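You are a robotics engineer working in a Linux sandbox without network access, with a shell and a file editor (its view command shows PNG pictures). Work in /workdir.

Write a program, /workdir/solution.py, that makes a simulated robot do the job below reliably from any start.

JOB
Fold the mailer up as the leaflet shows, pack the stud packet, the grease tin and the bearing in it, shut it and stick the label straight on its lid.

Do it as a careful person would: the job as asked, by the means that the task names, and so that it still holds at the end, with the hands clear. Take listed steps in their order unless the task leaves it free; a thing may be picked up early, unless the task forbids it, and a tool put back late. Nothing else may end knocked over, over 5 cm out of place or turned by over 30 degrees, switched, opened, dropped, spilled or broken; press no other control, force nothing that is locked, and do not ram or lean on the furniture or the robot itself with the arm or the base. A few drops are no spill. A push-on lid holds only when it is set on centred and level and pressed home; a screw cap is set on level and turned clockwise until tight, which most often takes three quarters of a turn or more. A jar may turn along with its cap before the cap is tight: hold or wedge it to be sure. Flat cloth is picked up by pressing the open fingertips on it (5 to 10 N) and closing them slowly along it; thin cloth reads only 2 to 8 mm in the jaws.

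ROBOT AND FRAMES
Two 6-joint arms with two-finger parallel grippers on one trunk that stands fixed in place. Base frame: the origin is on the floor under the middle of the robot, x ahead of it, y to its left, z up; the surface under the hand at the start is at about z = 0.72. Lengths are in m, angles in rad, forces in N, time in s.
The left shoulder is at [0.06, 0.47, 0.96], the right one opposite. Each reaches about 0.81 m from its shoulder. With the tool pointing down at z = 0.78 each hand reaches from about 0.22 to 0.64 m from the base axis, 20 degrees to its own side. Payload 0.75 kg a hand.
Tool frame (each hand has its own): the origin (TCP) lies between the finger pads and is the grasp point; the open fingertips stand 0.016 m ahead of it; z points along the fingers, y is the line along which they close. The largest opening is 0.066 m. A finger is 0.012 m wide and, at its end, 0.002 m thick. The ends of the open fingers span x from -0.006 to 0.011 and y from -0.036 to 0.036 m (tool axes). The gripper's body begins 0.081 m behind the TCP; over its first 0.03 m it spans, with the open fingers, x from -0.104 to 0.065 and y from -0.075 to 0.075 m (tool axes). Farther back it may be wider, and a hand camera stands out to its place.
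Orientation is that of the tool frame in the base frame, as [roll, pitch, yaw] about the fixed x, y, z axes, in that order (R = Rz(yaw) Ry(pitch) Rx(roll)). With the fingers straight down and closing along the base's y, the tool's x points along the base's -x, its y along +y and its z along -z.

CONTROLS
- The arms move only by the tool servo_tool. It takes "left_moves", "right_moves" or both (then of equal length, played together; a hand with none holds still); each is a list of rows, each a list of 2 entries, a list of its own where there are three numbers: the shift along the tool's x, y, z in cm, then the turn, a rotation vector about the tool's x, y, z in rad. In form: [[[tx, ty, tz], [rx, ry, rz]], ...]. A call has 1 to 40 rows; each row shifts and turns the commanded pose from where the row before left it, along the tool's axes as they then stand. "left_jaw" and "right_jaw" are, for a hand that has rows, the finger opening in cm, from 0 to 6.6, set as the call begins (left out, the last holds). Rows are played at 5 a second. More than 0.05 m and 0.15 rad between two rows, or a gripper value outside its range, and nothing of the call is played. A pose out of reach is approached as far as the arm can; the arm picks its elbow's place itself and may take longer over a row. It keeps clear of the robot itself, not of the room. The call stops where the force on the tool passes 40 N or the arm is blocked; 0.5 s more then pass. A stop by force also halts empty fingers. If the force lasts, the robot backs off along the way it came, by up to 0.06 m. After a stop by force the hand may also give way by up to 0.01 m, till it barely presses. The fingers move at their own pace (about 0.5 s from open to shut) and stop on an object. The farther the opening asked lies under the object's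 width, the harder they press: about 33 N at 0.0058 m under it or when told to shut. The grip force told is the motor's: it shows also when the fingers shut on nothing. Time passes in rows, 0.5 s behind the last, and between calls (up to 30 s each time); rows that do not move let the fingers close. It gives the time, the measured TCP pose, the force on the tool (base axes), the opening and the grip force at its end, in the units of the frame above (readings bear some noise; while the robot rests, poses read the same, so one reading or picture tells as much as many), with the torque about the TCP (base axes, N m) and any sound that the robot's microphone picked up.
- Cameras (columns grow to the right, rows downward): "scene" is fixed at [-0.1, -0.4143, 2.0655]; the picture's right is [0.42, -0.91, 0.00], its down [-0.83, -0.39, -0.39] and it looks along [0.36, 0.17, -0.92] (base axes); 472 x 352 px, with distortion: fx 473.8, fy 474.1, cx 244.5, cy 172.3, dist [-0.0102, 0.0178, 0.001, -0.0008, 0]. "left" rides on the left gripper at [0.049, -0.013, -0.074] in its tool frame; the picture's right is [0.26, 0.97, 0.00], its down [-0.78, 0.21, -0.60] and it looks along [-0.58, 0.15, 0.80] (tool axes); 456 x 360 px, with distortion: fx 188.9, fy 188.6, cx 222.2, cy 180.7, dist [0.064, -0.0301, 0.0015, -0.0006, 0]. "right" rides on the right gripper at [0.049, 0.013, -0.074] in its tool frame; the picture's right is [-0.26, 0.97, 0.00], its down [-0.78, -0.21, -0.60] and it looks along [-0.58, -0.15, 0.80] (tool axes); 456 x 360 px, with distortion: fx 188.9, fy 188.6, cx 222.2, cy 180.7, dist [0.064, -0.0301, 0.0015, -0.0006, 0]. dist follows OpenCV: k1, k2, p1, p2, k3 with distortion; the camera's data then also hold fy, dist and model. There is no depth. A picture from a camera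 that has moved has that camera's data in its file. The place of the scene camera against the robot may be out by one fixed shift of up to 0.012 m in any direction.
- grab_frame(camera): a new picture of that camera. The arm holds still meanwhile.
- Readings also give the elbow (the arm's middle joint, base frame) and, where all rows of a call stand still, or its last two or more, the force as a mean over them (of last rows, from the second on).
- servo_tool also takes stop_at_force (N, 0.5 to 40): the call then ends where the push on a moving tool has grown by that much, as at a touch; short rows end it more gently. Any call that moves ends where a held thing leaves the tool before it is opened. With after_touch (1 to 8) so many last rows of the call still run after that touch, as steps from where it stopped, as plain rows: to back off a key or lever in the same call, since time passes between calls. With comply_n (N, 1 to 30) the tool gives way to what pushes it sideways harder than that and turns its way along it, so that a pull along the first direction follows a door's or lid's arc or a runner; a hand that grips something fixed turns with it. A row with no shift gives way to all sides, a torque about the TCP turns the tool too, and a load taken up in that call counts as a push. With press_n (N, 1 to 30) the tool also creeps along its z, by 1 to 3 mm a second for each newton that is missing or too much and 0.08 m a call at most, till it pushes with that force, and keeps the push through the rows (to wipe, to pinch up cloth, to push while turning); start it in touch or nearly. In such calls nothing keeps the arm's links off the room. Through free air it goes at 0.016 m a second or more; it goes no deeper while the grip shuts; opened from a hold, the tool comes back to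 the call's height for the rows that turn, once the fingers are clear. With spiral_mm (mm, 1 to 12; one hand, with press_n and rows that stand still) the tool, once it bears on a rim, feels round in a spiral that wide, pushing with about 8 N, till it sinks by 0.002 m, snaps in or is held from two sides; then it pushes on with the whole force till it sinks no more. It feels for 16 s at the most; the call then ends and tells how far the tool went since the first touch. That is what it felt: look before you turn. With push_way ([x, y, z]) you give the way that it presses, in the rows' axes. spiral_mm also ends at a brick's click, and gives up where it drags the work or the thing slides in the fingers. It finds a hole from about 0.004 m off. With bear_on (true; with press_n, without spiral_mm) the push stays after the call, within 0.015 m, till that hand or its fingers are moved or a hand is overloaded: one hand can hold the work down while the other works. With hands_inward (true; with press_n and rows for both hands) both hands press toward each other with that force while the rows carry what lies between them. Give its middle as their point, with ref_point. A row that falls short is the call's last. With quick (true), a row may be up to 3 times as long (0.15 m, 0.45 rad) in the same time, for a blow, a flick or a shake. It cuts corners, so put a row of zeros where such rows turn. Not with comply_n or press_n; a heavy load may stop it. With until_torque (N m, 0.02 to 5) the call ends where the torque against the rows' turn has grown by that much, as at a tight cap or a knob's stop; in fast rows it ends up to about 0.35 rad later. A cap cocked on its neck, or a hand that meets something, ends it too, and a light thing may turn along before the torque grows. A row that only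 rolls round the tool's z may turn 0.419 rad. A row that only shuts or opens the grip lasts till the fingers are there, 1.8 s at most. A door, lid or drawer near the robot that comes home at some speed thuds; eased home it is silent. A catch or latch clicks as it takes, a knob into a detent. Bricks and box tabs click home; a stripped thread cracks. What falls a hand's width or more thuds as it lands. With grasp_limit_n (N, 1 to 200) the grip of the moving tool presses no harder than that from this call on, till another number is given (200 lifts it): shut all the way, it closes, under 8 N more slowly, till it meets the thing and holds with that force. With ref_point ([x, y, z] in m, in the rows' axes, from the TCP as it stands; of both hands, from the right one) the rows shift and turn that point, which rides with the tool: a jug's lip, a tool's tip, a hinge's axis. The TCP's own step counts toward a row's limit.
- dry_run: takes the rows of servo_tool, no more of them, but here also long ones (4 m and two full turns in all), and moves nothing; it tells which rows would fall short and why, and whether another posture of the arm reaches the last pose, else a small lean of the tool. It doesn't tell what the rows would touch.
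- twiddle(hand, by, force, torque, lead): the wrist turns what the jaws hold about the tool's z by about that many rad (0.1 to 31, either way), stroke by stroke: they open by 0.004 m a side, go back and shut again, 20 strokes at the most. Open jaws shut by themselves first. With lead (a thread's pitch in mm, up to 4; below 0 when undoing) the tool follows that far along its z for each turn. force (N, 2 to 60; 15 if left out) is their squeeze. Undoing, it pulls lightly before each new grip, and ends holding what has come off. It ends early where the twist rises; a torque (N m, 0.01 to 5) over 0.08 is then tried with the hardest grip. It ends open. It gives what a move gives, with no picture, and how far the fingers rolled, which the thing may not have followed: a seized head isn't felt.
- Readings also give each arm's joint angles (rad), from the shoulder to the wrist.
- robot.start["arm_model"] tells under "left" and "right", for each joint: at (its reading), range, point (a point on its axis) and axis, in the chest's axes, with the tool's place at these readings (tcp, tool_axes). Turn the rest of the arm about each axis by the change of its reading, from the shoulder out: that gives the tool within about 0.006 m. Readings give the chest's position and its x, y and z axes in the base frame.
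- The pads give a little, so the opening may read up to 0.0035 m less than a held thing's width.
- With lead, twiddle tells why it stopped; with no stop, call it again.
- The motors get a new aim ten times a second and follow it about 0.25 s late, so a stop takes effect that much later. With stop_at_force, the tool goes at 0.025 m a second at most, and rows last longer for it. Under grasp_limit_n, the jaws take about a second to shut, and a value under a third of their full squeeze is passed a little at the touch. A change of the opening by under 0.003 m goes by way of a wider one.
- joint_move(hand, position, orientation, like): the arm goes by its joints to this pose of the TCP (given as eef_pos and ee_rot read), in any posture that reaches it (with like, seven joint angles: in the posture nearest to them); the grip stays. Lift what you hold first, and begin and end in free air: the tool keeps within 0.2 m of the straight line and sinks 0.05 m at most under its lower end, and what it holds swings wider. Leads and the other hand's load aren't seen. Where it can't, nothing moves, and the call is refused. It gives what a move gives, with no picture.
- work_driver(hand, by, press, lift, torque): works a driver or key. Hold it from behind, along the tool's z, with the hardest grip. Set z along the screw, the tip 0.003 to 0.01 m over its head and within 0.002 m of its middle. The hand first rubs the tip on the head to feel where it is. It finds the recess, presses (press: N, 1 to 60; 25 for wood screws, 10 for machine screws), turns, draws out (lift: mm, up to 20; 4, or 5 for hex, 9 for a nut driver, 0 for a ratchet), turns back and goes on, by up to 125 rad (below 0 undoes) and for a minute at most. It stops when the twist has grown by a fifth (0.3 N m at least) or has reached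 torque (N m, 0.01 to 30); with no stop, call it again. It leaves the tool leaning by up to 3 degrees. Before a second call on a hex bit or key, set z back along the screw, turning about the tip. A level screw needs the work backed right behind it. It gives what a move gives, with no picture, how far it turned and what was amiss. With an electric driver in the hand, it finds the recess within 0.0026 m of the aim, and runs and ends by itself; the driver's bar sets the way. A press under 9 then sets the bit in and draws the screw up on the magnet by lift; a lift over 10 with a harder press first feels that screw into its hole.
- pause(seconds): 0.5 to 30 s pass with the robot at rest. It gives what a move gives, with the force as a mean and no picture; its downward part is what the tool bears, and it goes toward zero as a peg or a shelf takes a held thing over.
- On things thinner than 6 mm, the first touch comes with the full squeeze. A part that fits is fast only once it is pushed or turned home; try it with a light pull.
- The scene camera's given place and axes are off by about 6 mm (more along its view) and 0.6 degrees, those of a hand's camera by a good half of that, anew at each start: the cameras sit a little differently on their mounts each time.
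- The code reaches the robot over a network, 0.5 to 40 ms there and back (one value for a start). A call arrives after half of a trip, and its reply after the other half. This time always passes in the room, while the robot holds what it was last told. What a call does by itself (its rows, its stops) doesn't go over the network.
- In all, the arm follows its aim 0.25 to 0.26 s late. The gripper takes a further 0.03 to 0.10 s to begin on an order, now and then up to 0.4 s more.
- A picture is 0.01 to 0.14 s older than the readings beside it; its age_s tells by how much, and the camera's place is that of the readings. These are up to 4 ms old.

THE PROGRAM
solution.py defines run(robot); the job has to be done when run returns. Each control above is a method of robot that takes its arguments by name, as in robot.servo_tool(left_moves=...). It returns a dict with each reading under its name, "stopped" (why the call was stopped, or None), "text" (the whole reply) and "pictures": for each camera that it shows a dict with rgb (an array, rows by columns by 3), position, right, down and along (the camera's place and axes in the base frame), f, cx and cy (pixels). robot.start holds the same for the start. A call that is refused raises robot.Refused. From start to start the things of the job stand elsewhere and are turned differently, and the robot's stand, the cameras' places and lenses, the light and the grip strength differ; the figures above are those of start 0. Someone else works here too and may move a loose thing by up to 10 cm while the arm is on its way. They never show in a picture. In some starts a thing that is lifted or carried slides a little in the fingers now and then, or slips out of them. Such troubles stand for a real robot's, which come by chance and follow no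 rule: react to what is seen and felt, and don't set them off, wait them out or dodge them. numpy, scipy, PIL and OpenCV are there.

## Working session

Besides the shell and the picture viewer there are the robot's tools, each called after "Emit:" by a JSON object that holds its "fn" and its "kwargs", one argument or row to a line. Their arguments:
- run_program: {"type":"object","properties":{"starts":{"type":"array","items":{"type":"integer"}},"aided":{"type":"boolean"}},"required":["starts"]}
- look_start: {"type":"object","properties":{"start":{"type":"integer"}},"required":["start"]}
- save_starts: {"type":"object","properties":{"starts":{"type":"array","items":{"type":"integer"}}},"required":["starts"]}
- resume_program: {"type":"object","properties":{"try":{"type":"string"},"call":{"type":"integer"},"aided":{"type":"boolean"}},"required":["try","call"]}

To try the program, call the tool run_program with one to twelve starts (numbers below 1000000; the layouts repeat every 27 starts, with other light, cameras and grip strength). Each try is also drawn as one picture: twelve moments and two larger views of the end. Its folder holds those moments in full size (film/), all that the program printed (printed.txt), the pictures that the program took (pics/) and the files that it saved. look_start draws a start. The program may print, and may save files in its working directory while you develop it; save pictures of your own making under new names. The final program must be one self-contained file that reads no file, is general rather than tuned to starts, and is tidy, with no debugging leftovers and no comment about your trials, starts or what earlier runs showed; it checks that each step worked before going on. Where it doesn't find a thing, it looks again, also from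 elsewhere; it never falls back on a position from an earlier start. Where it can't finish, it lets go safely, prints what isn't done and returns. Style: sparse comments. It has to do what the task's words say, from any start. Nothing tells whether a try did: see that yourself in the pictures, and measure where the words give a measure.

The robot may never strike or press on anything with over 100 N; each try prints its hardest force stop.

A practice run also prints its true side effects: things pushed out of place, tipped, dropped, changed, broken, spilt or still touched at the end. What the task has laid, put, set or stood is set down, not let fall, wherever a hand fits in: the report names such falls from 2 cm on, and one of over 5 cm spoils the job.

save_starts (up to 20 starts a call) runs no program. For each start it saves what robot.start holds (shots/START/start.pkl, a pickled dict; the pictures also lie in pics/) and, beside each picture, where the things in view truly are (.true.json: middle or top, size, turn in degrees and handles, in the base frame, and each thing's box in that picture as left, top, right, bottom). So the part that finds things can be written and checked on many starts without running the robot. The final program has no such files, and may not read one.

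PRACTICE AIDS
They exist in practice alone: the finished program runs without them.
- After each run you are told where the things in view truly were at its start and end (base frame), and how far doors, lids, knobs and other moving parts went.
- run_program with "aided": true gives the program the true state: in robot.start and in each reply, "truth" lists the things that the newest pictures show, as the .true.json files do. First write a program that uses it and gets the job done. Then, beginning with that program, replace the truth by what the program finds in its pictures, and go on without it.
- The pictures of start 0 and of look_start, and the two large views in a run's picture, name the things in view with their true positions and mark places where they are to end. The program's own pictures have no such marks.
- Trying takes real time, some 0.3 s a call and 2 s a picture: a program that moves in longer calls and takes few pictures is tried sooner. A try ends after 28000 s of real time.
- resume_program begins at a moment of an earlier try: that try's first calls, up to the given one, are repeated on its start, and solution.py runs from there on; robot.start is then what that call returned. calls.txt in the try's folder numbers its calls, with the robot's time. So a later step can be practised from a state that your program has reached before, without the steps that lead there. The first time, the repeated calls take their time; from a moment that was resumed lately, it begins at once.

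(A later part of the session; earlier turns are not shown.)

```bash
cd /workdir && cat src/d_fold.py
```

```text
from c_bench import *

NEAR_STATION, LID_STATION = np.array([(338.0, 62, -90), (388, 55, -90)])
SIDE_WALL = (84, -15, 28, 0, 13, 270)
OFF_SIDE_WALL = [SIDE_WALL, (85, -25, 110, 0, 13, 270), (170, -25, 140, 0, 5, 270)]
SIDE_STATES = [(90, 87, 93), (0, 0, 0), *product((0, 15, 30, 50), (0, 38), (12, 40, 70))]


def on_finger(pose, opening, way):
    """The pose that puts one open finger, the one further against way, where the given pose has its tips."""
    across = pose_frame(pose)[:3, 1]
    return shifted(pose, *(across * np.sign(across @ way) * opening / 2))


def unwound(path):
    path = np.array(path)
    path[:, 5] = np.unwrap(path[:, 5], period=360)
    return list(path)


def on_side(angle, push=2, inward=0):
    """Fingertips (u, z, push_u, push_z) that carry the far edge of a side which stands at this angle."""
    cos, sin = heading(angle)
    return 88.2 + 124 * cos, 124 * sin - 9.5, -push * sin - inward * cos, push * cos - inward * sin


def spanning(back, front, lean, force):
    """The pose in which the fingers, coming from the side, touch these two points."""
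    across = unit(back - front)
    up = np.cross(U, across)
    cos, sin = heading(lean)
    along = -(cos * up + sin * U)
    return pushing(frame_pose(frame((back + front) / 2 + 5 * sin * up, np.c_[np.cross(-across, along), -across, along]), 180), *force)


def lid_frame(angle):
    return frame((8, 53, 62.4), turn(U * np.radians(angle)))


def roof(angle, tuck, opening, reach, down=0, forward=0):
    """One finger on the lid and one so far out on the tuck, with the push in the lid's axes."""
    cos, sin = heading(tuck)
    v, z = 1.5 * cos - reach * sin, 100.3 + reach * cos + 1.5 * sin
    contacts = carry(lid_frame(angle), [(0, 1.5, z - np.sqrt(opening ** 2 - (1.5 - v) ** 2)), (0, v, z)])
    return spanning(*contacts, np.interp(angle, (0, 40), (62, 50)), lid_frame(angle)[:3, :3] @ (0, -forward, -down))


def palm(angle, force):
    back = carry(lid_frame(angle), (0, 1.5, 45.5))
    return spanning(back, back - 66 * np.r_[0, heading(-10)], 50, (0, 0, -force))


class Folder(Bench):
    def at_station(self, within):
        return np.all(np.abs(self.mailer.place - self.station) < within)

    def hold(self, arm, pose, press, jaw=0):
        self.go(arm, [raised(pose, 70), raised(pose, 9)], jaw=jaw)
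        self.go(arm, [pose, pushing(pose, 0, 0, -press / 2), pushing(pose, 0, 0, -press)], 4)

    def slide(self):
        """Slide the flat blank toward its station under two fingertips, turning it by 40 degrees at most."""
        start = self.mailer.place
        start[2] = -90 + wrap(start[2] + 90)
        angle = np.clip(-90 - start[2], -40, 40)
        end = self.station if abs(angle) < 40 else np.r_[(400, -10) - 33 * heading(start[2] + angle + 90), start[2] + angle]
        paths = {}
        for arm in self.arms:
            spot = np.r_[(0, 20) - 85 * arm.side * heading(90 - start[2] - angle / 2), 3]
            tips = [carry(flat(*place), spot) for place in np.linspace(start, end, 4)]
            lean_x = np.interp(tips[0][0], (240, 400), (-10, 10))
            lean_y = arm.side * np.interp(arm.side * tips[0][1], (100, 250), (22, 50))
            paths[arm] = [full((*tip, lean_x, lean_y, 0)) for tip in tips]
        self.move({arm: [raised(path[0], 90), raised(path[0], 9)] for arm, path in paths.items()}, jaws=dict.fromkeys(self.arms, 0))
        self.move({arm: [path[0], pushing(path[0], 0, 0, -8)] for arm, path in paths.items()}, 4)
        self.move({arm: [pushing(p, *(3 * unit(path[-1] - path[0])[:2]), -8) for p in path] for arm, path in paths.items()}, 10)
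        self.move({arm: [path[-1], raised(path[-1], 60)] for arm, path in paths.items()}, 15)
        self.mailer.place = end.copy()

    def tow(self):
        """Draw the mailer to its station by its front wall."""
        cos, sin = heading(self.mailer.folds["front"])
        grasp = (26, -51.5 - 44 * cos, 1.5 + 44 * sin, -8, 0, 180)
        way = [shifted(grasp, 120, -20, 80, -10, 15), shifted(grasp, 0, -12, 45, 0, 18), shifted(grasp, 0, 0, 20, 0, 8), grasp]
        self.go(self.left, way, 15, 30)
        self.grip(self.left, 0)
        self.mailer.place = self.station.copy()
        self.go(self.left, raised(grasp, 1), 12)
        self.grip(self.left, 30)
        self.go(self.left, way[::-1])

    def bring_to(self, station):
        self.station = station
        step = self.tow if self.mailer.folds["front"] > 50 else self.slide
        self.achieve("the mailer can't be put in place", step, lambda: self.look() and self.at_station((8, 12, 3.5)), 9)

    def attempt(self, what, step, done, tries=4):
        """Achieve a step for which the mailer has to lie at its station."""
        def in_place():
            if not self.at_station((16, 24, 7)):
                self.bring_to(self.station)
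            step()

        self.achieve(what, in_place, done, tries)

    def pinch_up(self, arm, edge, outward, spin, tilt, length, squeeze, press):
        """Bend a flat flap up: one finger stands behind its hinge, the other catches its edge, and the hand rolls.
        Tells how much farther out the fingers should have stood."""
        out, gap = np.r_[heading(outward), 0], 0.43 * (66 - length)
        pivot = np.r_[edge, 3] + out * (gap - 66)
        level = raised(swung(np.r_[pivot + 33 * out, 0, 0, spin], pivot, out, tilt), 5 * abs(heading(tilt)[1]))

        def rolled(roll, rise, force=0, inward=0):
            rise += max(0, -3 - 66 * heading(roll)[1])
            pose = swung(level, pivot + out * gap / 2, np.cross(out, Z), roll)
            return pushing(shifted(pose, *(rise * Z - inward * out)), *(-force * Z - inward * out / 2))

        def heights():
            pose = relative(self.mailer.place, arm.pose())
            return np.array([on_finger(pose, 66, way * out * (arm.side, 1, 1))[2] for way in (-1, 1)])

        self.go(arm, [rolled(0, 60), rolled(0, 7)], jaw=66)
        self.settle(arm, 1.2)
        self.go(arm, [rolled(2, 0), rolled(2, 0, 10)], 3)
        inner = heights()[0]
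        self.go(arm, [rolled(-7, 0, 10), rolled(-7, -1, 10, 3)], 3)
        step = heights()[1] - inner
        roll = np.degrees((step + 0.3) / 66)
        for _ in range(3):
            self.go(arm, rolled(roll, 0, press, 3), 3)
            slack = np.diff(heights())[0] - step
            if slack > 0:
                break
            roll += np.degrees((0.4 - slack) / 66)
        self.grip(arm, 50, squeeze)
        margin = arm.opening - max(length - 1.5, 54)
        correction = 2 if arm.opening < 51 else min(margin - 2.5, 0) / 2
        if margin > 0:
            self.go(arm, [rolled(roll, -1, press, 3) for roll in np.linspace(0, 35, 8)], 3)
            roll = 35
        self.go(arm, rolled(roll, 0, 3), jaw=66, grasp_limit_n=200)
        self.go(arm, [rolled(roll, 30), rolled(0, 60)], 15)
        return correction

    def start_flap(self, arm, flap, edge, outward, *pinch):
        def step():
            nonlocal edge
            edge = edge + heading(outward) * self.pinch_up(arm, edge, outward, *pinch)
            self.mailer.folds[flap] = 10

        if not self.mailer.lifted(flap):
            self.attempt("a flap doesn't lift off the table", step, lambda: self.look(flap) and self.mailer.lifted(flap), 8)

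    def push_front(self):
        holder = (30, 42, 4, -40, 0, 90)

        def finger(angle, radius, push, inward=0, drop=0):
            cos, sin = heading(angle)
            return (20, -51.5 - radius * cos, 1.5 + radius * sin - drop, -15, np.interp(angle, (0, 60), (3, 20)), 180,
                    0, inward * cos + push * sin, push * cos - inward * sin)

        self.hold(self.right, holder, 22)
        self.go(self.left, [(20, -118, z, -15, 3, 180) for z in (70, 10)], jaw=0)
        self.go(self.left, (20, -117, 3, -15, 3, 180), 4)
        for path in ([finger(14, 62, 0, 10, 12), finger(30, 62, 7, 10, 12), finger(45, 62, 7, 6, 12), finger(60, 62, 7, 3, 12)],
                     [finger(angle, 45, 8.4) for angle in range(75, 136, 15)]):
            self.work({self.left: path, self.right: [pushing(holder, 0, -0.7 * p[7], -22) for p in path]}, 8)
        self.wait(10)
        away = [finger(125, 45, 7), finger(110, 45, 5), finger(90, 45, 2), finger(60, 45, 0), (20, -80, 110, -15, 20, 180)]
        self.work({self.left: away, self.right: pushing(holder, 0, 0, -15)}, 15)
        self.go(self.right, [raised(holder, 10), raised(holder, 80)])
        self.mailer.folds["front"] = 83

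    def carry_back(self):
        """Fold the back wall by carrying the lid over by its wing."""
        left, right = self.arms
        near, far = (65, 8, 4, -45, 0, 90), (185, 0, 4, -20, 0, 0)
        flat_grasp = np.array([110, 176, 1.5, -90, 0, -90])
        arc = unwound([swung(swung(flat_grasp, (77, 0, 1.5), -V, 40 - angle * 7 / 17), (0, 51.5, 1.5), U, angle) for angle in range(0, 146, 5)])
        under = [on_finger((u, 176, z, -50, 0, -90), 24, Z) for u, z in ((134, 10), (134, 3.5), (120, 3.5))]
        self.hold(right, near, 15)
        self.go(left, [(134, 150, 100, -50, 0, 90), (134, 150, 100, -50, 0, -90), under[0]], jaw=24)
        self.go(left, under[1:] + arc[:1], 5)
        self.grip(left, 0, 12)
        if left.opening < 1:
            raise Failed("the wing isn't in the fingers")
        self.go(left, arc[1:20])
        self.go(left, arc[18:7:-1])
        self.go(right, [shifted(near, 5, 0, 11), shifted(near, 85, 0, 56)], 15)
        self.hold(right, far, 22, 66)
        self.go(left, arc[9:25])
        self.go(left, arc[25:])
        self.wait(10)
        self.go(left, arc[28:14:-1])
        self.grip(left, 40)
        self.mailer.folds.update({"back": 75, "lid": 1, ("wing", -1): 2})
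        self.go(left, [shifted(arc[15], 28, 0, 8), shifted(arc[15], 50, 0, 55), (210, 30, 170, -40, 0, 180)])
        self.go(right, [raised(far, 5), raised(far, 60)])

    def raise_wall(self, wall, angle, fold, flap, *pinch):
        folds = self.mailer.folds

        def step():
            self.start_flap(self.left, flap, *pinch)
            fold()

        self.attempt(f"the {wall} wall isn't up", step, lambda: self.look(wall) and folds[wall] > angle)

    def raise_walls(self):
        station = self.station
        self.raise_wall("front", 72, self.push_front, "front", (30, -111.5), -90, 180, -10, 59, 11, 20)
        self.bring_to(NEAR_STATION)
        self.raise_wall("back", 62, self.carry_back, ("wing", -1), (128, 168), 0, 90, 20, 51, 8, 15)
        self.bring_to(station)

    def sweep_ear(self, arm, wall):
        end = 1 if wall == "back" else -1
        cos, sin = heading(self.mailer.folds[wall])
        root, inward = np.array([85, end * (51.5 + 22 * cos), 1.5 + 22 * sin]), np.array([0, -end * sin, cos])

        def finger(angle, radius=36, behind=6, force=0):
            along, ahead = (np.array([U, inward]).T @ heading(a) for a in (angle, angle + 90))
            yaw = -end * np.interp(angle, (60, 160), (0, 18))
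            return np.r_[root + along * radius - ahead * behind, -58 * heading(yaw), 90 + yaw, ahead * force]

        self.go(arm, [raised(finger(0, 70, 18), 10), finger(0, behind=16)], 20, 0)
        self.go(arm, [finger(0)] + [finger(angle, force=3) for angle in np.linspace(15, 90, 6)], 8)
        self.go(arm, [finger(angle, force=3) for angle in np.linspace(105, 160, 5)], 8)
        self.wait(2)
        self.go(arm, [finger(140, force=2), finger(115, force=1), finger(90, behind=10), finger(70, behind=20), raised(finger(70, behind=60), 10)], 15)
        self.mailer.folds[wall + " ear", arm.side] = 88
        self.mailer.folds[wall] -= 6

    def fold_ears(self, arm):
        holder = self.other(arm)
        ears = {wall: (wall + " ear", arm.side) for wall in ("front", "back")}
        floor = (45, -15, 4, -10, 5, 270)
        above = [shifted(floor, 115, 0, 106), raised(floor, 106)]

        def unfolded():
            return [wall for wall, ear in ears.items() if self.mailer.folds[ear] < 65]

        def step():
            self.work({holder: above, arm: [(190, -20, 100, -50, 0, 120), (190, -40, 70, -50, 0, 90)]})
            self.hold(holder, floor, 20)
            for wall in unfolded():
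                self.sweep_ear(arm, wall)
            self.work({holder: [raised(floor, 6)] + above[::-1], arm: (190, 0, 90, -50, 0, 90)})

        self.attempt("an ear isn't folded in", step, lambda: self.look(*ears.values()) and not unfolded())

    def hold_ears(self, arm):
        """Press on a side's ears and draw them together until the walls stand upright. Tells the way off."""
        lean, fingers, folds = (-55, 0, 180), np.array([-30.0, 36]), self.mailer.folds
        self.go(arm, [(160, 0, 105, *lean), (70, 3, 75, *lean)], jaw=66)
        self.go(arm, [(70, 3, 60, *lean), (70, 3, 60, *lean, 0, 0, -14)], 5)
        for _ in range(6):
            missing = np.clip(88.5 - np.array([folds["front"], folds["back"]]), -4, 9)
            if np.abs(missing).max() < 2:
                break
            fingers += 0.9 * missing * (1, -1)
            jaw = np.clip(fingers[1] - fingers[0], 10, 66)
            self.go(arm, (70, fingers.mean(), np.interp(jaw, (26, 52), (48, 56)), *lean, 0, 0, -18), jaw=jaw)
            folds.update(front=folds["front"] + missing[0], back=folds["back"] + missing[1])
            self.look(arms=[self.other(arm)])
        return [(70, 0, 54, *lean), (80, -10, 85, *lean), (170, -20, 100, -40, 0, 180)]

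    def hold_side(self, arm):
        """Grip a finished side wall. Tells the way off."""
        self.go(arm, OFF_SIDE_WALL[::-1], 20, 30)
        self.grip(arm, 0)
        self.go(arm, pushing(SIDE_WALL, -2, 0, -20))
        self.look(arms=[self.other(arm)])
        return OFF_SIDE_WALL

    def scoop_side(self, arm):
        """Get the fingers under a side's lifted edge and swing the whole side up."""
        def fingers(u, z, push_u=0, push_z=0):
            return u, -5, z, -25, 0, 180, push_u, 0, push_z

        self.go(arm, [fingers(226, 70), fingers(224, 10)], jaw=50)
        self.settle(arm, 1.5)
        self.go(arm, [fingers(221, 4), fingers(*on_side(6, 0, 4))], 3)
        self.go(arm, [fingers(*on_side(angle, 2, inward)) for angle, inward in ((12, 4), (20, 4), (35, 4), (50, 3), (65, 1), (78, 0))], 8)
        self.go(arm, [fingers(*on_side(60, 1)), fingers(*on_side(40, 0)), fingers(225, 60)], 15)
        self.mailer.folds.update({("outer", arm.side): 29, ("inner", arm.side): 15})

    def roll_side(self, arm):
        """Roll a raised side over the ears with the inner finger and close the fingers round it. Tells whether it went in."""
        def finger(u, z, push_u=0, push_z=0, lean=8):
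            return on_finger((u, -15, z, -lean, np.interp(u, (120, 200), (13, 0)), 270, push_u, 0, push_z), 66, U)

        self.go(arm, [finger(225, 130), finger(215, 50)], jaw=66)
        if self.mailer.folds["outer", arm.side] < 42:
            self.go(arm, [finger(*on_side(angle)) for angle in (30, 50, 65, 80)] + [finger(84, 112, -3), finger(66, 108, -3, -1)], 8)
        else:
            self.go(arm, [finger(145, 35), finger(104, 52, -4), finger(94, 68, -4)], 8)
        self.go(arm, [finger(84, 80, -3, -1), finger(77, 76, -9, -8), finger(72, 68, -5, -14, lean=4)], 5)
        for stage in ((70, 58, 3, -12), (70, 45, 8, -5), (72, 28, 7, -2)):
            self.go(arm, finger(*stage, lean=0), 5)
            if arm.pose()[2] > stage[1] + 13:
                self.go(arm, [finger(80, 85), finger(110, 95), finger(190, 130)], 10)
                return False
        for jaw in (66, 56, 46, 36, 26):
            self.go(arm, shifted(SIDE_WALL, jaw / 2 - 16), jaw=jaw)
        return True

    def click_side(self, arm):
        """Pinch a rolled side and rock it until its tab clicks home."""
        def rocked(lean, force=0):
            return pushing(shifted(SIDE_WALL, np.clip(lean / 5, -2, 1), 0, 0, lean), -force, 0, -force)

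        clicks = self.clicks
        for _ in range(3):
            self.go(arm, shifted(SIDE_WALL, -4), 8, 0)
            self.go(arm, rocked(-10))
            self.go(arm, rocked(5, 5))
            self.go(arm, rocked(11, 8))
            if self.clicks > clicks:
                break
            self.go(arm, shifted(SIDE_WALL, -2), jaw=26)
        self.go(arm, SIDE_WALL, jaw=30)
        self.go(arm, OFF_SIDE_WALL)

    def press_side(self, arm):
        lean = (-55, 0, 180)
        self.go(arm, [(160, 0, 105, *lean), (72, 0, 78, *lean)], jaw=20)
        for force in (10, 18, 26):
            self.go(arm, [(72, 0, 62, *lean, 0, 0, -force)], 5)
        self.go(arm, [(72, 0, 62, *lean), (80, 0, 85, *lean), (170, -20, 100, -40, 0, 180)], 15)

    def lock_side(self, arm, hold):
        hinges = outer, _, inner = [(name, arm.side) for name in ("outer", "top", "inner")]
        folds, holder, clicks = self.mailer.folds, self.other(arm), self.clicks

        def step():
            self.start_flap(arm, inner, (215, -22), 0, 270, 0, 59, 9, 15)
            way_off = hold(holder)
            if folds[outer] < 20:
                self.scoop_side(arm)
                self.look(outer, arms=[arm])
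            if folds[outer] > 80:
                self.go(arm, OFF_SIDE_WALL[::-1], 20, 30)
            if folds[outer] > 80 or folds[outer] > 20 and self.roll_side(arm):
                folds.update(zip(hinges, SIDE_STATES[0]))
                self.click_side(arm)
                self.press_side(arm)
            self.go(holder, way_off[0], jaw=holder.opening + 14)
            self.go(holder, way_off[1:])

        def locked():
            self.look()
            if folds[outer] < 85 or self.clicks == clicks:
                self.look(among=[dict(zip(hinges, angles)) for angles in SIDE_STATES], views=[FROM_FRONT])
            return folds[outer] > 80 and self.clicks > clicks

        self.attempt(f"the {arm.name} side wall hasn't locked", step, locked, 5)
        self.mailer.fix({name: 88 for name in hinges + [("front ear", arm.side), ("back ear", arm.side)]})

    def crease_tuck(self):
        left, right = self.arms
        wall, grasp = (30, -53, 38, -35, 0, 180), full((40, 63.3, 198.4, -85, 0, 0))
        arc = unwound([swung(grasp, (0, 61.3, 162.4), U, a) for a in np.linspace(0, 125, 13)])
        self.go(left, [shifted(wall, 130, 0, 70), shifted(wall, 35, 0, 40), wall], 15, 30)
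        self.grip(left, 0)
        self.go(left, pushing(wall, 0, 0, -12))
        self.go(right, [(190, 30, 180, -62, 0, 130), shifted(grasp, 140), shifted(grasp, 100)], jaw=40)
        self.go(right, grasp, 15)
        self.grip(right, 0)
        self.go(right, arc[1:])
        self.go(right, arc[11:6:-1])
        self.grip(right, 24)
        self.go(right, [shifted(arc[7], 130), (175, 40, 160, -62, 0, 180)], 15)
        self.go(left, wall, jaw=24)
        self.go(left, [shifted(wall, 35, 0, 40), shifted(wall, 130, 0, 70)])
        self.mailer.folds["tuck"] = 64

    def sweep_wing(self, arm):
        """Sweep a wing round with the front finger and pinch it against the lid."""
        def jaws(u, v, push_u=0, push_v=0):
            return np.r_[u, v + 33, 110, -62, 0, 180, push_u, push_v, 0]

        holder, floor = self.other(arm), (25, -8, 4, 0, 16, 270)
        way = [(170, -42, 110, 0, 25, 270), (25, -42, 90, 0, 25, 270), (25, -14, 45, 0, 20, 270), raised(floor, 9)]
        self.work({holder: way, arm: [raised(jaws(175, 60), 20), jaws(160, 92), jaws(108, 92)]}, 20, {holder: 0, arm: 66})
        self.go(holder, [floor, pushing(floor, 0, 0, -11), pushing(floor, 0, 0, -22)], 4)
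        self.go(arm, [jaws(108, 62), jaws(107, 42, -1, -4), jaws(103, 27, -3, -4), jaws(94, 20, -5, -3), jaws(79, 20, -6), jaws(60, 28, -5, 2),
                      jaws(46, 33, -3, 2)], 8)
        self.go(arm, jaws(42, 23), jaw=0)
        self.wait(1)
        self.go(arm, jaws(50, 3), 8, 66)
        self.go(arm, raised(jaws(180, 3), 10), 15)
        self.go(holder, way[::-1], 20)
        self.mailer.folds["wing", arm.side] = 92

    def fold_flaps(self):
        def folded(flap, angle):
            return self.look(flap, views=(FROM_LOW, FROM_FRONT)) and self.mailer.folds[flap] > angle

        self.bring_to(LID_STATION)
        self.attempt("the tuck flap isn't creased", self.crease_tuck, lambda: folded("tuck", 35))
        for arm in self.arms[::-1]:
            self.attempt("a wing isn't folded in", lambda: self.sweep_wing(arm), lambda: folded(("wing", arm.side), 82))

    def crease_lid(self):
        """Bend the lid forward by its ridge and let it spring back."""
        stages = (-4, 62, 0, 0), (0, 78, 6, 0), (15, 78, 7, 2), (30, 72, 5, 3), (42, 68, 3, 4), (28, 62, 0, 2), (8, 62, 0, 0)
        path = [roof(angle, tuck, 29, 16, *push) for angle, tuck, *push in stages]
        self.go(self.left, [shifted(path[0], 150, 24, 14), shifted(path[0], 0, 24, 14)], jaw=29)
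        self.go(self.left, path[:5], 6)
        self.go(self.left, path[5:], 8)
        self.go(self.left, [shifted(path[-1], 0, 20, 18), shifted(path[-1], 150, 20, 18)])
        self.mailer.folds["lid"] = 15

    def lower_lid(self):
        """Bring the lid down with one finger while the other steers the tuck in. The right hand backs the mailer."""
        (left, right), folds = self.arms, self.mailer.folds
        stop = (0, 59, 4, -40, -30, 180)
        start, tuck = min(folds["lid"] + folds["back"] - 92, 50), min(folds["tuck"], 75)
        touch = roof(start, tuck, 66, 33)
        self.work({left: [shifted(touch, 150, 14, 22), shifted(touch, 0, 14, 22)], right: [shifted(stop, 170, 40, 80), shifted(stop, 0, 18, 14)]},
                  jaws={left: 66, right: 0})
        self.go(right, [raised(stop, 4), stop, pushing(stop, 0, 0, -10)], 4)
        self.go(left, [touch, roof(start + 2, 76, 66, 33, 3), roof(start + 5, 90, 66, 33, 5)], 4)
        for angle in np.linspace(min(start + 10, 55), 68, 5):
            self.go(left, roof(angle, 115, 53, 33, np.interp(angle, (30, 60), (8, 3)), np.interp(angle, (30, 60), (2, 4))), 6, 53)
        for angle, force in ((70, 10), (80, 12), (90, 15), (90, 25)):
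            self.go(left, palm(angle, force), 3, 66)
            if left.pose()[2] > left.aim[2] + 8:
                break
        self.go(left, [palm(angle, 0), raised(palm(angle, 0), 20)], 3)
        self.work({left: [raised(palm(angle, 0), 30), shifted(palm(angle, 0), 130, 0, 80)], right: [shifted(stop, 0, 18, 18), shifted(stop, 170, 40, 80)]})
        folds.update({"lid": 91, "tuck": 88, ("wing", -1): 90, ("wing", 1): 90})

    def shut(self):
        def lid_beyond(angle):
            return self.look("lid", "tuck", views=[FROM_LOW]) and self.mailer.folds["lid"] + self.mailer.folds["back"] - 90 > angle

        self.attempt("the lid isn't creased", self.crease_lid, lambda: lid_beyond(6))
        self.achieve("the lid doesn't stay shut", self.lower_lid, lambda: lid_beyond(85), 4)
```

```bash
cd /workdir && cat src/a_core.py src/c_bench.py
```

```text
"""Fold the mailer, pack it, shut it and label it.

Lengths are in mm and z counts from the table top. A hand's pose is
(x, y, z, lean_x, lean_y, spin, push_x, push_y, push_z): where its fingertips are, how far the
fingers lean from straight down and are turned about the vertical, in degrees, and the force in N
with which they are to push. The mailer's axes are u along its length and v from front to back.
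"""
from contextlib import suppress
from itertools import product

import cv2
import numpy as np
from scipy.ndimage import gaussian_filter1d
from scipy.optimize import least_squares

TABLE = 720.0
STAND_X, STAND_Z, WALL_X = 177.0, 113.0, 650.0
TIP = np.array([2.5, 0.0, 16.0])
JOINTS = [0, 1, 3, 4, 5, 6]
FRICTION = np.array([5.0, 11.0, 7.5, 3.5, 3.0, 5.0]) / 1000
STIFFNESS = np.array([100, 250, 240, 50, 150, 40]) * 1000.0
DOWN = np.diag([-1.0, 1.0, -1.0])
U, V, Z = np.eye(3)
# Spread of an arm's errors: joint zeros, base shift and tilt, link lengths, camera shift and turn.
SPREAD = np.r_[[0.015] * 3, [0.05] * 3, [5.0] * 3, [0.006] * 2, [3.0] * 2, [4.0] * 3, [0.006] * 3]
# Boxes round one half of the shut hand, from its fingertips: three for the finger, then rail, camera, bracket and wrist.
HAND = np.array([[(-7, 0, -16), (9, 7, 0)], [(-10, 0, -40), (20, 17, -16)], [(-20, 0, -97), (30, 29, -40)], [(-24, 0, -120), (18, 75, -97)],
                 [(0, 0, -110), (63, 23, -84)], [(-110, 0, -146), (0, 22, -94)], [(-30, 0, -240), (30, 35, -120)]], float)


class Failed(Exception):
    pass


def turn(vector):
    return cv2.Rodrigues(np.asarray(vector, float))[0]


def turn_of(rotation):
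    skew = np.array([rotation[2, 1] - rotation[1, 2], rotation[0, 2] - rotation[2, 0], rotation[1, 0] - rotation[0, 1]])
    if np.trace(rotation) > 2.9999:
        return skew / 2
    return cv2.Rodrigues(np.ascontiguousarray(rotation))[0].ravel()


def frame(position=(0, 0, 0), rotation=np.eye(3)):
    result = np.eye(4)
    result[:3, :3], result[:3, 3] = rotation, position
    return result


def flat(x, y, yaw):
    return frame((x, y, 0), turn((0, 0, np.radians(yaw))))


def nudge(six):
    return frame(six[:3], turn(six[3:]))


def inverse(a):
    return frame(-a[:3, 3] @ a[:3, :3], a[:3, :3].T)


def carry(a, points):
    return np.asarray(points, float) @ a[:3, :3].T + a[:3, 3]


def heading(degrees):
    return np.array([np.cos(np.radians(degrees)), np.sin(np.radians(degrees))])


def bearing(vector):
    return np.degrees(np.arctan2(vector[1], vector[0]))


def wrap(degrees, period=360):
    return (degrees + period / 2) % period - period / 2


def pose_frame(pose):
    lean_x, lean_y, spin = np.radians(pose[3:6])
    return frame(pose[:3], turn((lean_y, -lean_x, 0)) @ turn((0, 0, spin)) @ DOWN)


def full(pose):
    return np.r_[pose, np.zeros(9 - len(pose))]


def shifted(pose, *by):
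    return full(pose) + full(by)


def raised(pose, by):
    return shifted(pose, 0, 0, by)


def backed(pose, by):
    return shifted(pose, *(-by * pose_frame(pose)[:3, 2]))


def poses(path):
    return [full(pose) for pose in ([path] if np.isscalar(path[0]) else path)]


def pushing(pose, *force):
    return np.r_[pose[:6], force]


def frame_pose(a, near):
    """The pose of a fingertip frame, with the spin that lies nearest to near."""
    lean = a[:2, 2] * np.arccos(np.clip(-a[2, 2], -1, 1)) / max(np.hypot(*a[:2, 2]), 1e-9)
    spin = bearing(-turn((-lean[1], lean[0], 0)) @ a[:3, 0])
    return np.r_[a[:3, 3], np.degrees(lean), near + wrap(spin - near), 0, 0, 0]


def swing(point, axis, degrees):
    rotation = turn(np.asarray(axis) * np.radians(degrees))
    return frame(point - rotation @ point, rotation)


def swung(pose, point, axis, degrees):
    return frame_pose(swing(point, axis, degrees) @ pose_frame(pose), pose[5])


def placed(place, pose):
    """A pose given in the axes of a thing at place = (x, y, yaw), in the table's axes."""
    a, pose = flat(*place), full(pose)
    return np.r_[carry(a, pose[:3]), a[:2, :2] @ pose[3:5], pose[5] + place[2], a[:3, :3] @ pose[6:]]


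def relative(place, pose):
    return placed((*inverse(flat(*place))[:2, 3], -place[2]), pose)


def clearance(pose, points, opening=66):
    local = carry(inverse(pose_frame(pose)), points)[:, None].repeat(len(HAND), 1)
    local[..., 1] = np.abs(local[..., 1])
    local[:, :3, 1] -= opening / 2
    return np.maximum(HAND[:, 0] - local, local - HAND[:, 1]).max(-1).min()


def mirrored(pose):
    return full(pose) * (-1, 1, 1, -1, 1, -1, -1, 1, 1) + full((0, 0, 0, 0, 0, 180))


def squared(axes):
    u, _, v = np.linalg.svd(np.array(axes).T)
    return u @ v


def camera_frame(picture):
    return frame(np.array(picture["position"]) * 1000 - (0, 0, TABLE), squared([picture[key] for key in ("right", "down", "along")]))


class Arm:
    """One arm's kinematics, its calibrated errors and what it was last told."""

    def __init__(self, name, start):
        model = start["arm_model"][name]
        chest = np.array(start["chest position"]) * 1000 - (0, 0, TABLE)
        self.name = name
        self.side = -1 if name == "left" else 1
        self.zero = np.array(model["at"])[JOINTS]
        self.limits = np.array(model["range"])[JOINTS]
        self.points = np.array(model["point"])[JOINTS] * 1000 + chest
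        axes = np.array(model["axis"])[JOINTS]
        self.axes = axes / np.linalg.norm(axes, axis=1)[:, None]
        self.home = frame(np.array(model["tcp"]) * 1000 + chest, squared(model["tool_axes"]))
        self.errors = np.zeros(len(SPREAD))
        self.read(start)
        self.restart()
        self.mount = inverse(self.reading) @ camera_frame(start["pictures"][name])

    def chain(self, q):
        a, points, axes = np.eye(4), [], []
        for point, axis, angle in zip(self.points, self.axes, q - self.zero):
            points.append(carry(a, point))
            axes.append(a[:3, :3] @ axis)
            rotation = turn(axis * angle)
            a = a @ frame(point - rotation @ point, rotation)
        return a @ self.home, np.array(points), np.array(axes)

    def tool(self, q, errors=None):
        """Where the tool truly is at these joint readings."""
        e = self.errors if errors is None else errors
        a, p, _ = self.chain(q + e[:6])
        a[:3, 3] += (e[11] * (p[2] - p[1]) + e[12] * (p[4] - p[2])) / 300 - p[1]
        return frame(p[1] + e[6:9], turn((e[9], e[10], 0))) @ a

    def solve(self, goal, q, errors=None):
        q = q.copy()
        for _ in range(40):
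            a = self.tool(q, errors)
            miss = np.r_[goal[:3, 3] - a[:3, 3], 300 * turn_of(goal[:3, :3] @ a[:3, :3].T)]
            if np.abs(miss).max() < 0.03:
                break
            _, points, axes = self.chain(q)
            jacobian = np.hstack([np.cross(axes, a[:3, 3] - points), 300 * axes])
            step = np.linalg.solve(jacobian @ jacobian.T + 20 * np.eye(6), jacobian @ miss)
            q = np.clip(q + step / max(1, np.abs(step).max() / 0.3), *self.limits.T)
        return q, np.abs(miss).max()

    def joints_for(self, pose, q):
        return self.solve(pose_frame(pose) @ frame(-TIP), q)

    def overreach(self, pose):
        return np.linalg.norm(backed(pose, 216)[:3] - self.points[1]) - 594

    def drawn_in(self, pose):
        """The pose, brought toward the shoulder if it lies near the end of the arm's reach."""
        return shifted(pose, *(heading(bearing(self.points[1] - pose[:3])) * max(self.overreach(pose) + 10, 0)))

    def sag(self, q, push):
        """How far the joints yield to the arm's weight and to the hand's push."""
        a, p, axes = self.chain(q)
        wrist = np.cross(axes, p[4] - p)[:, 2]
        tool = np.cross(axes, a[:3, 3] - p)
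        return (wrist * (0, 25, 34, 0, 0, 0) + tool[:, 2] * (0, 16, 6, 20, 0, 0)) * 1e-6 + tool @ push / STIFFNESS

    def read(self, reply):
        roll, pitch, yaw = reply[self.name + "_ee_rot"]
        rotation = turn((0, 0, yaw)) @ turn((0, pitch, 0)) @ turn((roll, 0, 0))
        self.reading = frame(np.array(reply[self.name + "_eef_pos"]) * 1000 - (0, 0, TABLE), rotation)
        angles = np.array(reply[self.name + "_joint angles"])[JOINTS]
        self.q = self.solve(self.reading, angles, 0 * SPREAD)[0]
        self.force = np.array(reply[self.name + "_ft_force"])
        self.opening = reply[self.name + "_opening"] * 1000

    def restart(self):
        """Take the measured pose as the commanded one."""
        self.command = self.reading
        self.aim_q = self.q
        self.way = np.zeros(6)
        self.trim = np.zeros(6)
        self.aim = self.pose()

    def pose(self):
        return frame_pose(self.tool(self.q) @ frame(TIP), np.degrees(self.side * (self.q[0] - self.q[5])))

    def step_to(self, pose, q):
        """The step of the command that brings the soft joints to q, leading them by their sag and friction."""
        self.trim *= np.exp(-np.abs(q - self.aim_q) / 0.2)
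        self.way = np.clip(self.way + (q - self.aim_q) / 0.001, -1, 1)
        self.aim, self.aim_q = pose, q
        before = self.command
        self.command = self.chain(q + self.sag(q, pose[6:]) + FRICTION * self.way + self.trim)[0]
        return inverse(before) @ self.command


class Hands:
    """Moves both arms along paths of poses."""

    def __init__(self, robot):
        self.robot = robot
        self.left, self.right = self.arms = [Arm(name, robot.start) for name in ("left", "right")]
        self.reply = robot.start
        self.clicks = 0

    def call(self, control, **arguments):
        try:
            self.reply = getattr(self.robot, control)(**arguments)
        except self.robot.Refused as reason:
            raise Failed(reason) from None
        self.clicks += "click" in str(self.reply.get("heard"))
        for arm in self.arms:
            arm.read(self.reply)
        return self.reply

    def other(self, arm):
        return self.left if arm is self.right else self.right

    def plan(self, paths, pace):
        """Poses and joints row by row, in step for all the arms given."""
        plans = {arm: [(arm.aim, arm.aim_q)] for arm in paths}
        for leg in range(max(map(len, paths.values()))):
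            ends = {arm: (plans[arm][-1][0], path[min(leg, len(path) - 1)]) for arm, path in paths.items()}
            count = max(max(np.linalg.norm((b - a)[:3]) / pace, np.linalg.norm((b - a)[3:6]) / 6.5, 1) for a, b in ends.values())
            for arm, (a, b) in ends.items():
                for pose in np.linspace(a, b, int(np.ceil(count)) + 1)[1:]:
                    q, miss = arm.joints_for(pose, plans[arm][-1][1])
                    if miss > 2 or q[4] < 0.15:
                        raise Failed(f"the {arm.name} hand can't reach {np.round(pose[:6])}")
                    plans[arm].append((pose, q))
        return {arm: rows[1:] for arm, rows in plans.items()}

    def move(self, paths, pace=30, jaws=None, **options):
        """Follow the paths at pace mm a row. Tells whether a stop that was asked for ended it."""
        jaws = jaws or {}
        plans = self.plan({arm: poses(paths.get(arm, arm.aim)) for arm in [*paths, *jaws]}, pace)
        options.update({arm.name + "_jaw": min(opening, 66) / 10 for arm, opening in jaws.items()})
        rows = {arm: [] for arm in plans}
        for targets in zip(*plans.values()):
            travel = max(np.abs(q - arm.aim_q).max() for arm, (_, q) in zip(plans, targets))
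            steps = [arm.step_to(*target) for arm, target in zip(plans, targets)]
            steps = [(step[:3, 3] / 10, turn_of(step[:3, :3])) for step in steps]
            parts = 1 + int(max(max(np.linalg.norm(t) / 4.9, np.linalg.norm(r) / 0.148, travel / 0.17) for t, r in steps))
            for arm, (t, r) in zip(plans, steps):
                rows[arm] += [[(t @ turn(r * k / parts) / parts).tolist(), (r / parts).tolist()] for k in range(parts)]
        for first in range(0, max(map(len, rows.values())), 40):
            reply = self.call("servo_tool", **options, **{arm.name + "_moves": rows[arm][first:first + 40] for arm in rows})
            if reply["stopped"] or "short" in reply["text"]:
                for arm in plans:
                    arm.restart()
                if reply["stopped"] and "stop_at_force" in options:
                    return True
                raise Failed(reply["stopped"] or "a hand fell short of its aim")
        return False

    def settle(self, arm, within=0.8, tries=3):
        """Trim the command until the fingertips are at their aim."""
        for _ in range(tries):
            if np.linalg.norm((arm.pose() - arm.aim)[:3]) < within:
                break
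            miss = arm.aim_q - arm.q
            wrong = np.abs(miss) > (0.001, 0.001, 0.0015, 0.003, 0.003, 0.01)
            arm.trim += miss * (wrong & (miss * arm.way > 0))
            arm.way = np.where(wrong, np.sign(miss), arm.way)
            self.move({arm: arm.aim})

    def anchor(self, arm, pose):
        """Go to a pose by an absolute order, so that the commanded pose is known."""
        q = self.plan({arm: [full(pose)]}, 60)[arm][-1][1]
        goal = arm.chain(q)[0]
        angles = [np.arctan2(goal[2, 1], goal[2, 2]), -np.arcsin(goal[2, 0]), np.arctan2(goal[1, 0], goal[0, 0])]
        self.call("joint_move", hand=arm.name, position=((goal[:3, 3] + (0, 0, TABLE)) / 1000).tolist(),
                  orientation=[float(a) for a in angles], like=np.insert(q, 2, 0).tolist())
        arm.restart()
        if not self.reply["stopped"]:
            arm.command, arm.aim, arm.aim_q = goal, full(pose), q
from b_sight import *

VIEWS = [(220, 20, 140, -50, 20, 70), (70, -50, 190, -30, -20, 80), (120, -20, 60, -40, -30, 110), (130, -50, 120, -40, 0, 220),
         (160, 20, 80, -50, -30, 210), (210, 0, 80, 0, 30, 210), (140, 120, 130, 0, 10, 260), (180, 100, 170, 20, 20, 190)]
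WATCH, FROM_FRONT, FROM_LOW = (190, 0, 150, -20, 0, 180), (120, -70, 170, -14, 12, 140), (180, 0, 100, -68, 0, 180)
HEIGHTS = {"label": 75}
STAND = np.vstack([grid([x], np.arange(-700, 701, 10), z)[0] for x, z in [(STAND_X - 15 * k, STAND_Z) for k in range(6)] + [(STAND_X, z) for z in (53, 73, 93)]])


class Bench(Hands):
    """The hands with their cameras, and what is known of the things on the table."""

    def __init__(self, robot):
        super().__init__(robot)
        self.mailer = Mailer((330, -100, -90))
        self.station = np.array([384.0, 50, -90])
        self.places, self.sightings, self.things = [], [], {}

    def shoot(self, *arms):
        self.move({arm: [arm.aim] * 2 for arm in arms})
        return [Shot(self.robot.grab_frame(camera=arm.name)["pictures"][arm.name], arm) for arm in arms]

    def work(self, paths, pace=30, jaws=None, place=None, **options):
        """Follow paths in the mailer's axes. They are written for the right hand; the left takes their mirror image."""
        place = self.mailer.place if place is None else place
        self.move({arm: [placed(place, p if arm is self.right else mirrored(p)) for p in poses(path)] for arm, path in paths.items()}, pace, jaws, **options)

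    def go(self, arm, path, pace=30, jaw=None, **options):
        self.work({arm: path}, pace, None if jaw is None else {arm: jaw}, **options)

    def both(self, path, pace=30, jaw=None, **options):
        self.work(dict.fromkeys(self.arms, path), pace, None if jaw is None else dict.fromkeys(self.arms, jaw), **options)

    def grip(self, arm, opening, limit=200):
        self.move({}, jaws={arm: opening}, grasp_limit_n=limit)

    def wait(self, seconds):
        self.call("pause", seconds=seconds)

    def adjust(self, sightings):
        """Fit the arms' errors and the blank's places to the sightings."""
        count = len(SPREAD)

        def unpack(state):
            return dict(zip(self.arms, state[:2 * count].reshape(2, -1) * SPREAD)), state[2 * count:].reshape(-1, 3)

        def misfit(state):
            errors, places = unpack(state)
            misses = []
            for shot, series, camera, weight in sightings:
                a = inverse(flat(*places[series]) @ camera) @ shot.camera(errors[shot.arm])
                misses.append(weight @ np.r_[a[:3, 3], turn_of(a[:3, :3])])
            return np.r_[np.ravel(misses), state[:2 * count]]

        state = np.r_[self.left.errors / SPREAD, self.right.errors / SPREAD, np.ravel(self.places)]
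        for scale in (30, 3):
            state = least_squares(misfit, state, loss="soft_l1", f_scale=scale, x_scale="jac", max_nfev=15).x
        errors, places = unpack(state)
        self.places, self.mailer.place = list(places), places[-1]
        for arm in self.arms:
            arm.errors = errors[arm]
        return misfit(state)

    def align(self, shift):
        for arm in self.arms:
            arm.errors[6] += shift
        self.mailer.place = self.mailer.place + (shift, 0, 0)

    def calibrate(self, place, lift):
        """Picture the flat blank from many sides to learn where the hands truly are."""
        known = [arm.errors for arm in self.arms]
        for _ in range(3):
            shots = []
            for view in VIEWS:
                self.both(raised(view, lift), place=place)
                shots += self.shoot(*self.arms)
            self.mailer.hunt(shots[::3], 208, 180, 16)
            self.mailer.hunt(shots, 16, 8)
            series, rough = len(self.places), []
            self.places.append(self.mailer.place)
            for shot in shots:
                alone = Mailer(self.mailer.place)
                alone.hunt([shot], 54, 12, 6)
                rough.append((shot, alone.sighting(shot, (16, 10, 6, 3))))
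            self.adjust(self.sightings + [(shot, series, *seen) for shot, seen in rough if seen])
            fine = [(shot, series, *seen) for shot in shots if (seen := self.mailer.sighting(shot, (5, 3, 3)))]
            if all(sum(shot.arm is arm for shot, *_ in fine) >= 5 for arm in self.arms):
                self.sightings += fine
                self.adjust(self.sightings)
                self.align(STAND_X - stand_edge(shots))
                return
            self.left.errors, self.right.errors = known
        raise Failed("the flat mailer wasn't seen well enough")

    def begin(self):
        for arm in self.arms:
            self.anchor(arm, shifted(arm.aim, 0, 0, max(10, 240 - arm.aim[2])))
        self.both((220, 0, 260, 0, 0, 90), jaw=66, place=(320, -90, -90))
        self.calibrate((320, -90, -90), 60)

    def look(self, *hinges, among=({},), arms=None, views=()):
        """Find the mailer again, with the angles of its hinges; those named may be far from what was expected."""
        arms, mailer = arms or self.arms, self.mailer
        for span, lift in ((16, 0), (120, 0), (120, 70)):
            x, y, yaw = mailer.place
            place, shots = (np.clip(x, 280, 400), np.clip(y, -200, 200), yaw if abs(yaw + 90) < 15 else -90), []
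            for view in (*views, WATCH):
                self.work(dict.fromkeys(arms, [raised(WATCH, lift), raised(view, lift)]), jaws=dict.fromkeys(arms, 66), place=place)
                shots += self.shoot(*arms)
            mailer.hunt(shots, span, span / 4)
            mailer.gauge(shots, among)
            for hinge in hinges:
                mailer.gauge(shots, [{hinge: angle} for angle in range(-5, 126, 5)])
            if mailer.fit(shots, [name for name, angle in mailer.folds.items() if (angle or name in hinges) and name not in mailer.fixed]) > 0.6:
                return shots
        raise Failed("the mailer wasn't found")

    def notice(self, shot, name, xs, ys):
        score, place = spot(shot, name, xs, ys, frame(HEIGHTS.get(name, 17) * Z))
        if score > 0.7:
            self.things[name] = place
        return score > 0.7

    def notice_again(self, shot, name):
        return self.notice(shot, name, *(self.things[name][:2, None] + (-120, 120)))

    def survey(self, names, views, ys):
        """Look down from one place after another until all these things have been seen."""
        for x, y, z in views:
            arm = self.left if y > 0 else self.right
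            self.travel(arm, (x, y, z, 0, 0, 0))
            shot, = self.shoot(arm)
            names = [name for name in names if not self.notice(shot, name, (STAND_X, WALL_X), np.clip((y - 250, y + 250), *ys))]
            if not names:
                return
        raise Failed(f"the {names[0]} wasn't found")

    def route(self, arm, pose):
        """A path to the pose that passes over all that stands on the table."""
        top = max(np.vstack(self.mailer.bodies())[:, 2].max() + 20, 110)
        return [arm.drawn_in(backed(p, max(top - p[2], 0) / max(-pose_frame(p)[2, 2], 0.8))) for p in (arm.aim, pose)] + [full(pose)]

    def retire(self, arm):
        self.move({arm: self.route(arm, (330, -300 * arm.side, 200, 0, 0, 0))})

    def travel(self, arm, pose, jaw=66):
        other = self.other(arm)
        if other.side * other.aim[1] > -180 and arm.side * (pose[1] - other.aim[1]) > -300:
            self.retire(other)
        self.move({arm: self.route(arm, pose)}, jaws={arm: jaw})

    def recover(self):
        """Let go and draw both hands back into free air."""
        for arm in self.arms:
            with suppress(Failed):
                self.grip(arm, arm.opening + 14)
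        for arm in self.arms:
            for way in (backed, raised):
                with suppress(Failed):
                    self.move({arm: arm.drawn_in(way(pushing(arm.aim, 0, 0, 0), np.clip(240 - arm.aim[2], 0, 50)))}, 12)
            with suppress(Failed):
                self.anchor(arm, arm.drawn_in(raised(arm.aim, 10)))

    def achieve(self, what, step, done, tries=3):
        """Repeat a step until done() sees that it has worked."""
        for _ in range(tries):
            try:
                step()
            except Failed:
                self.recover()
            if done():
                return
        raise Failed(what)
```

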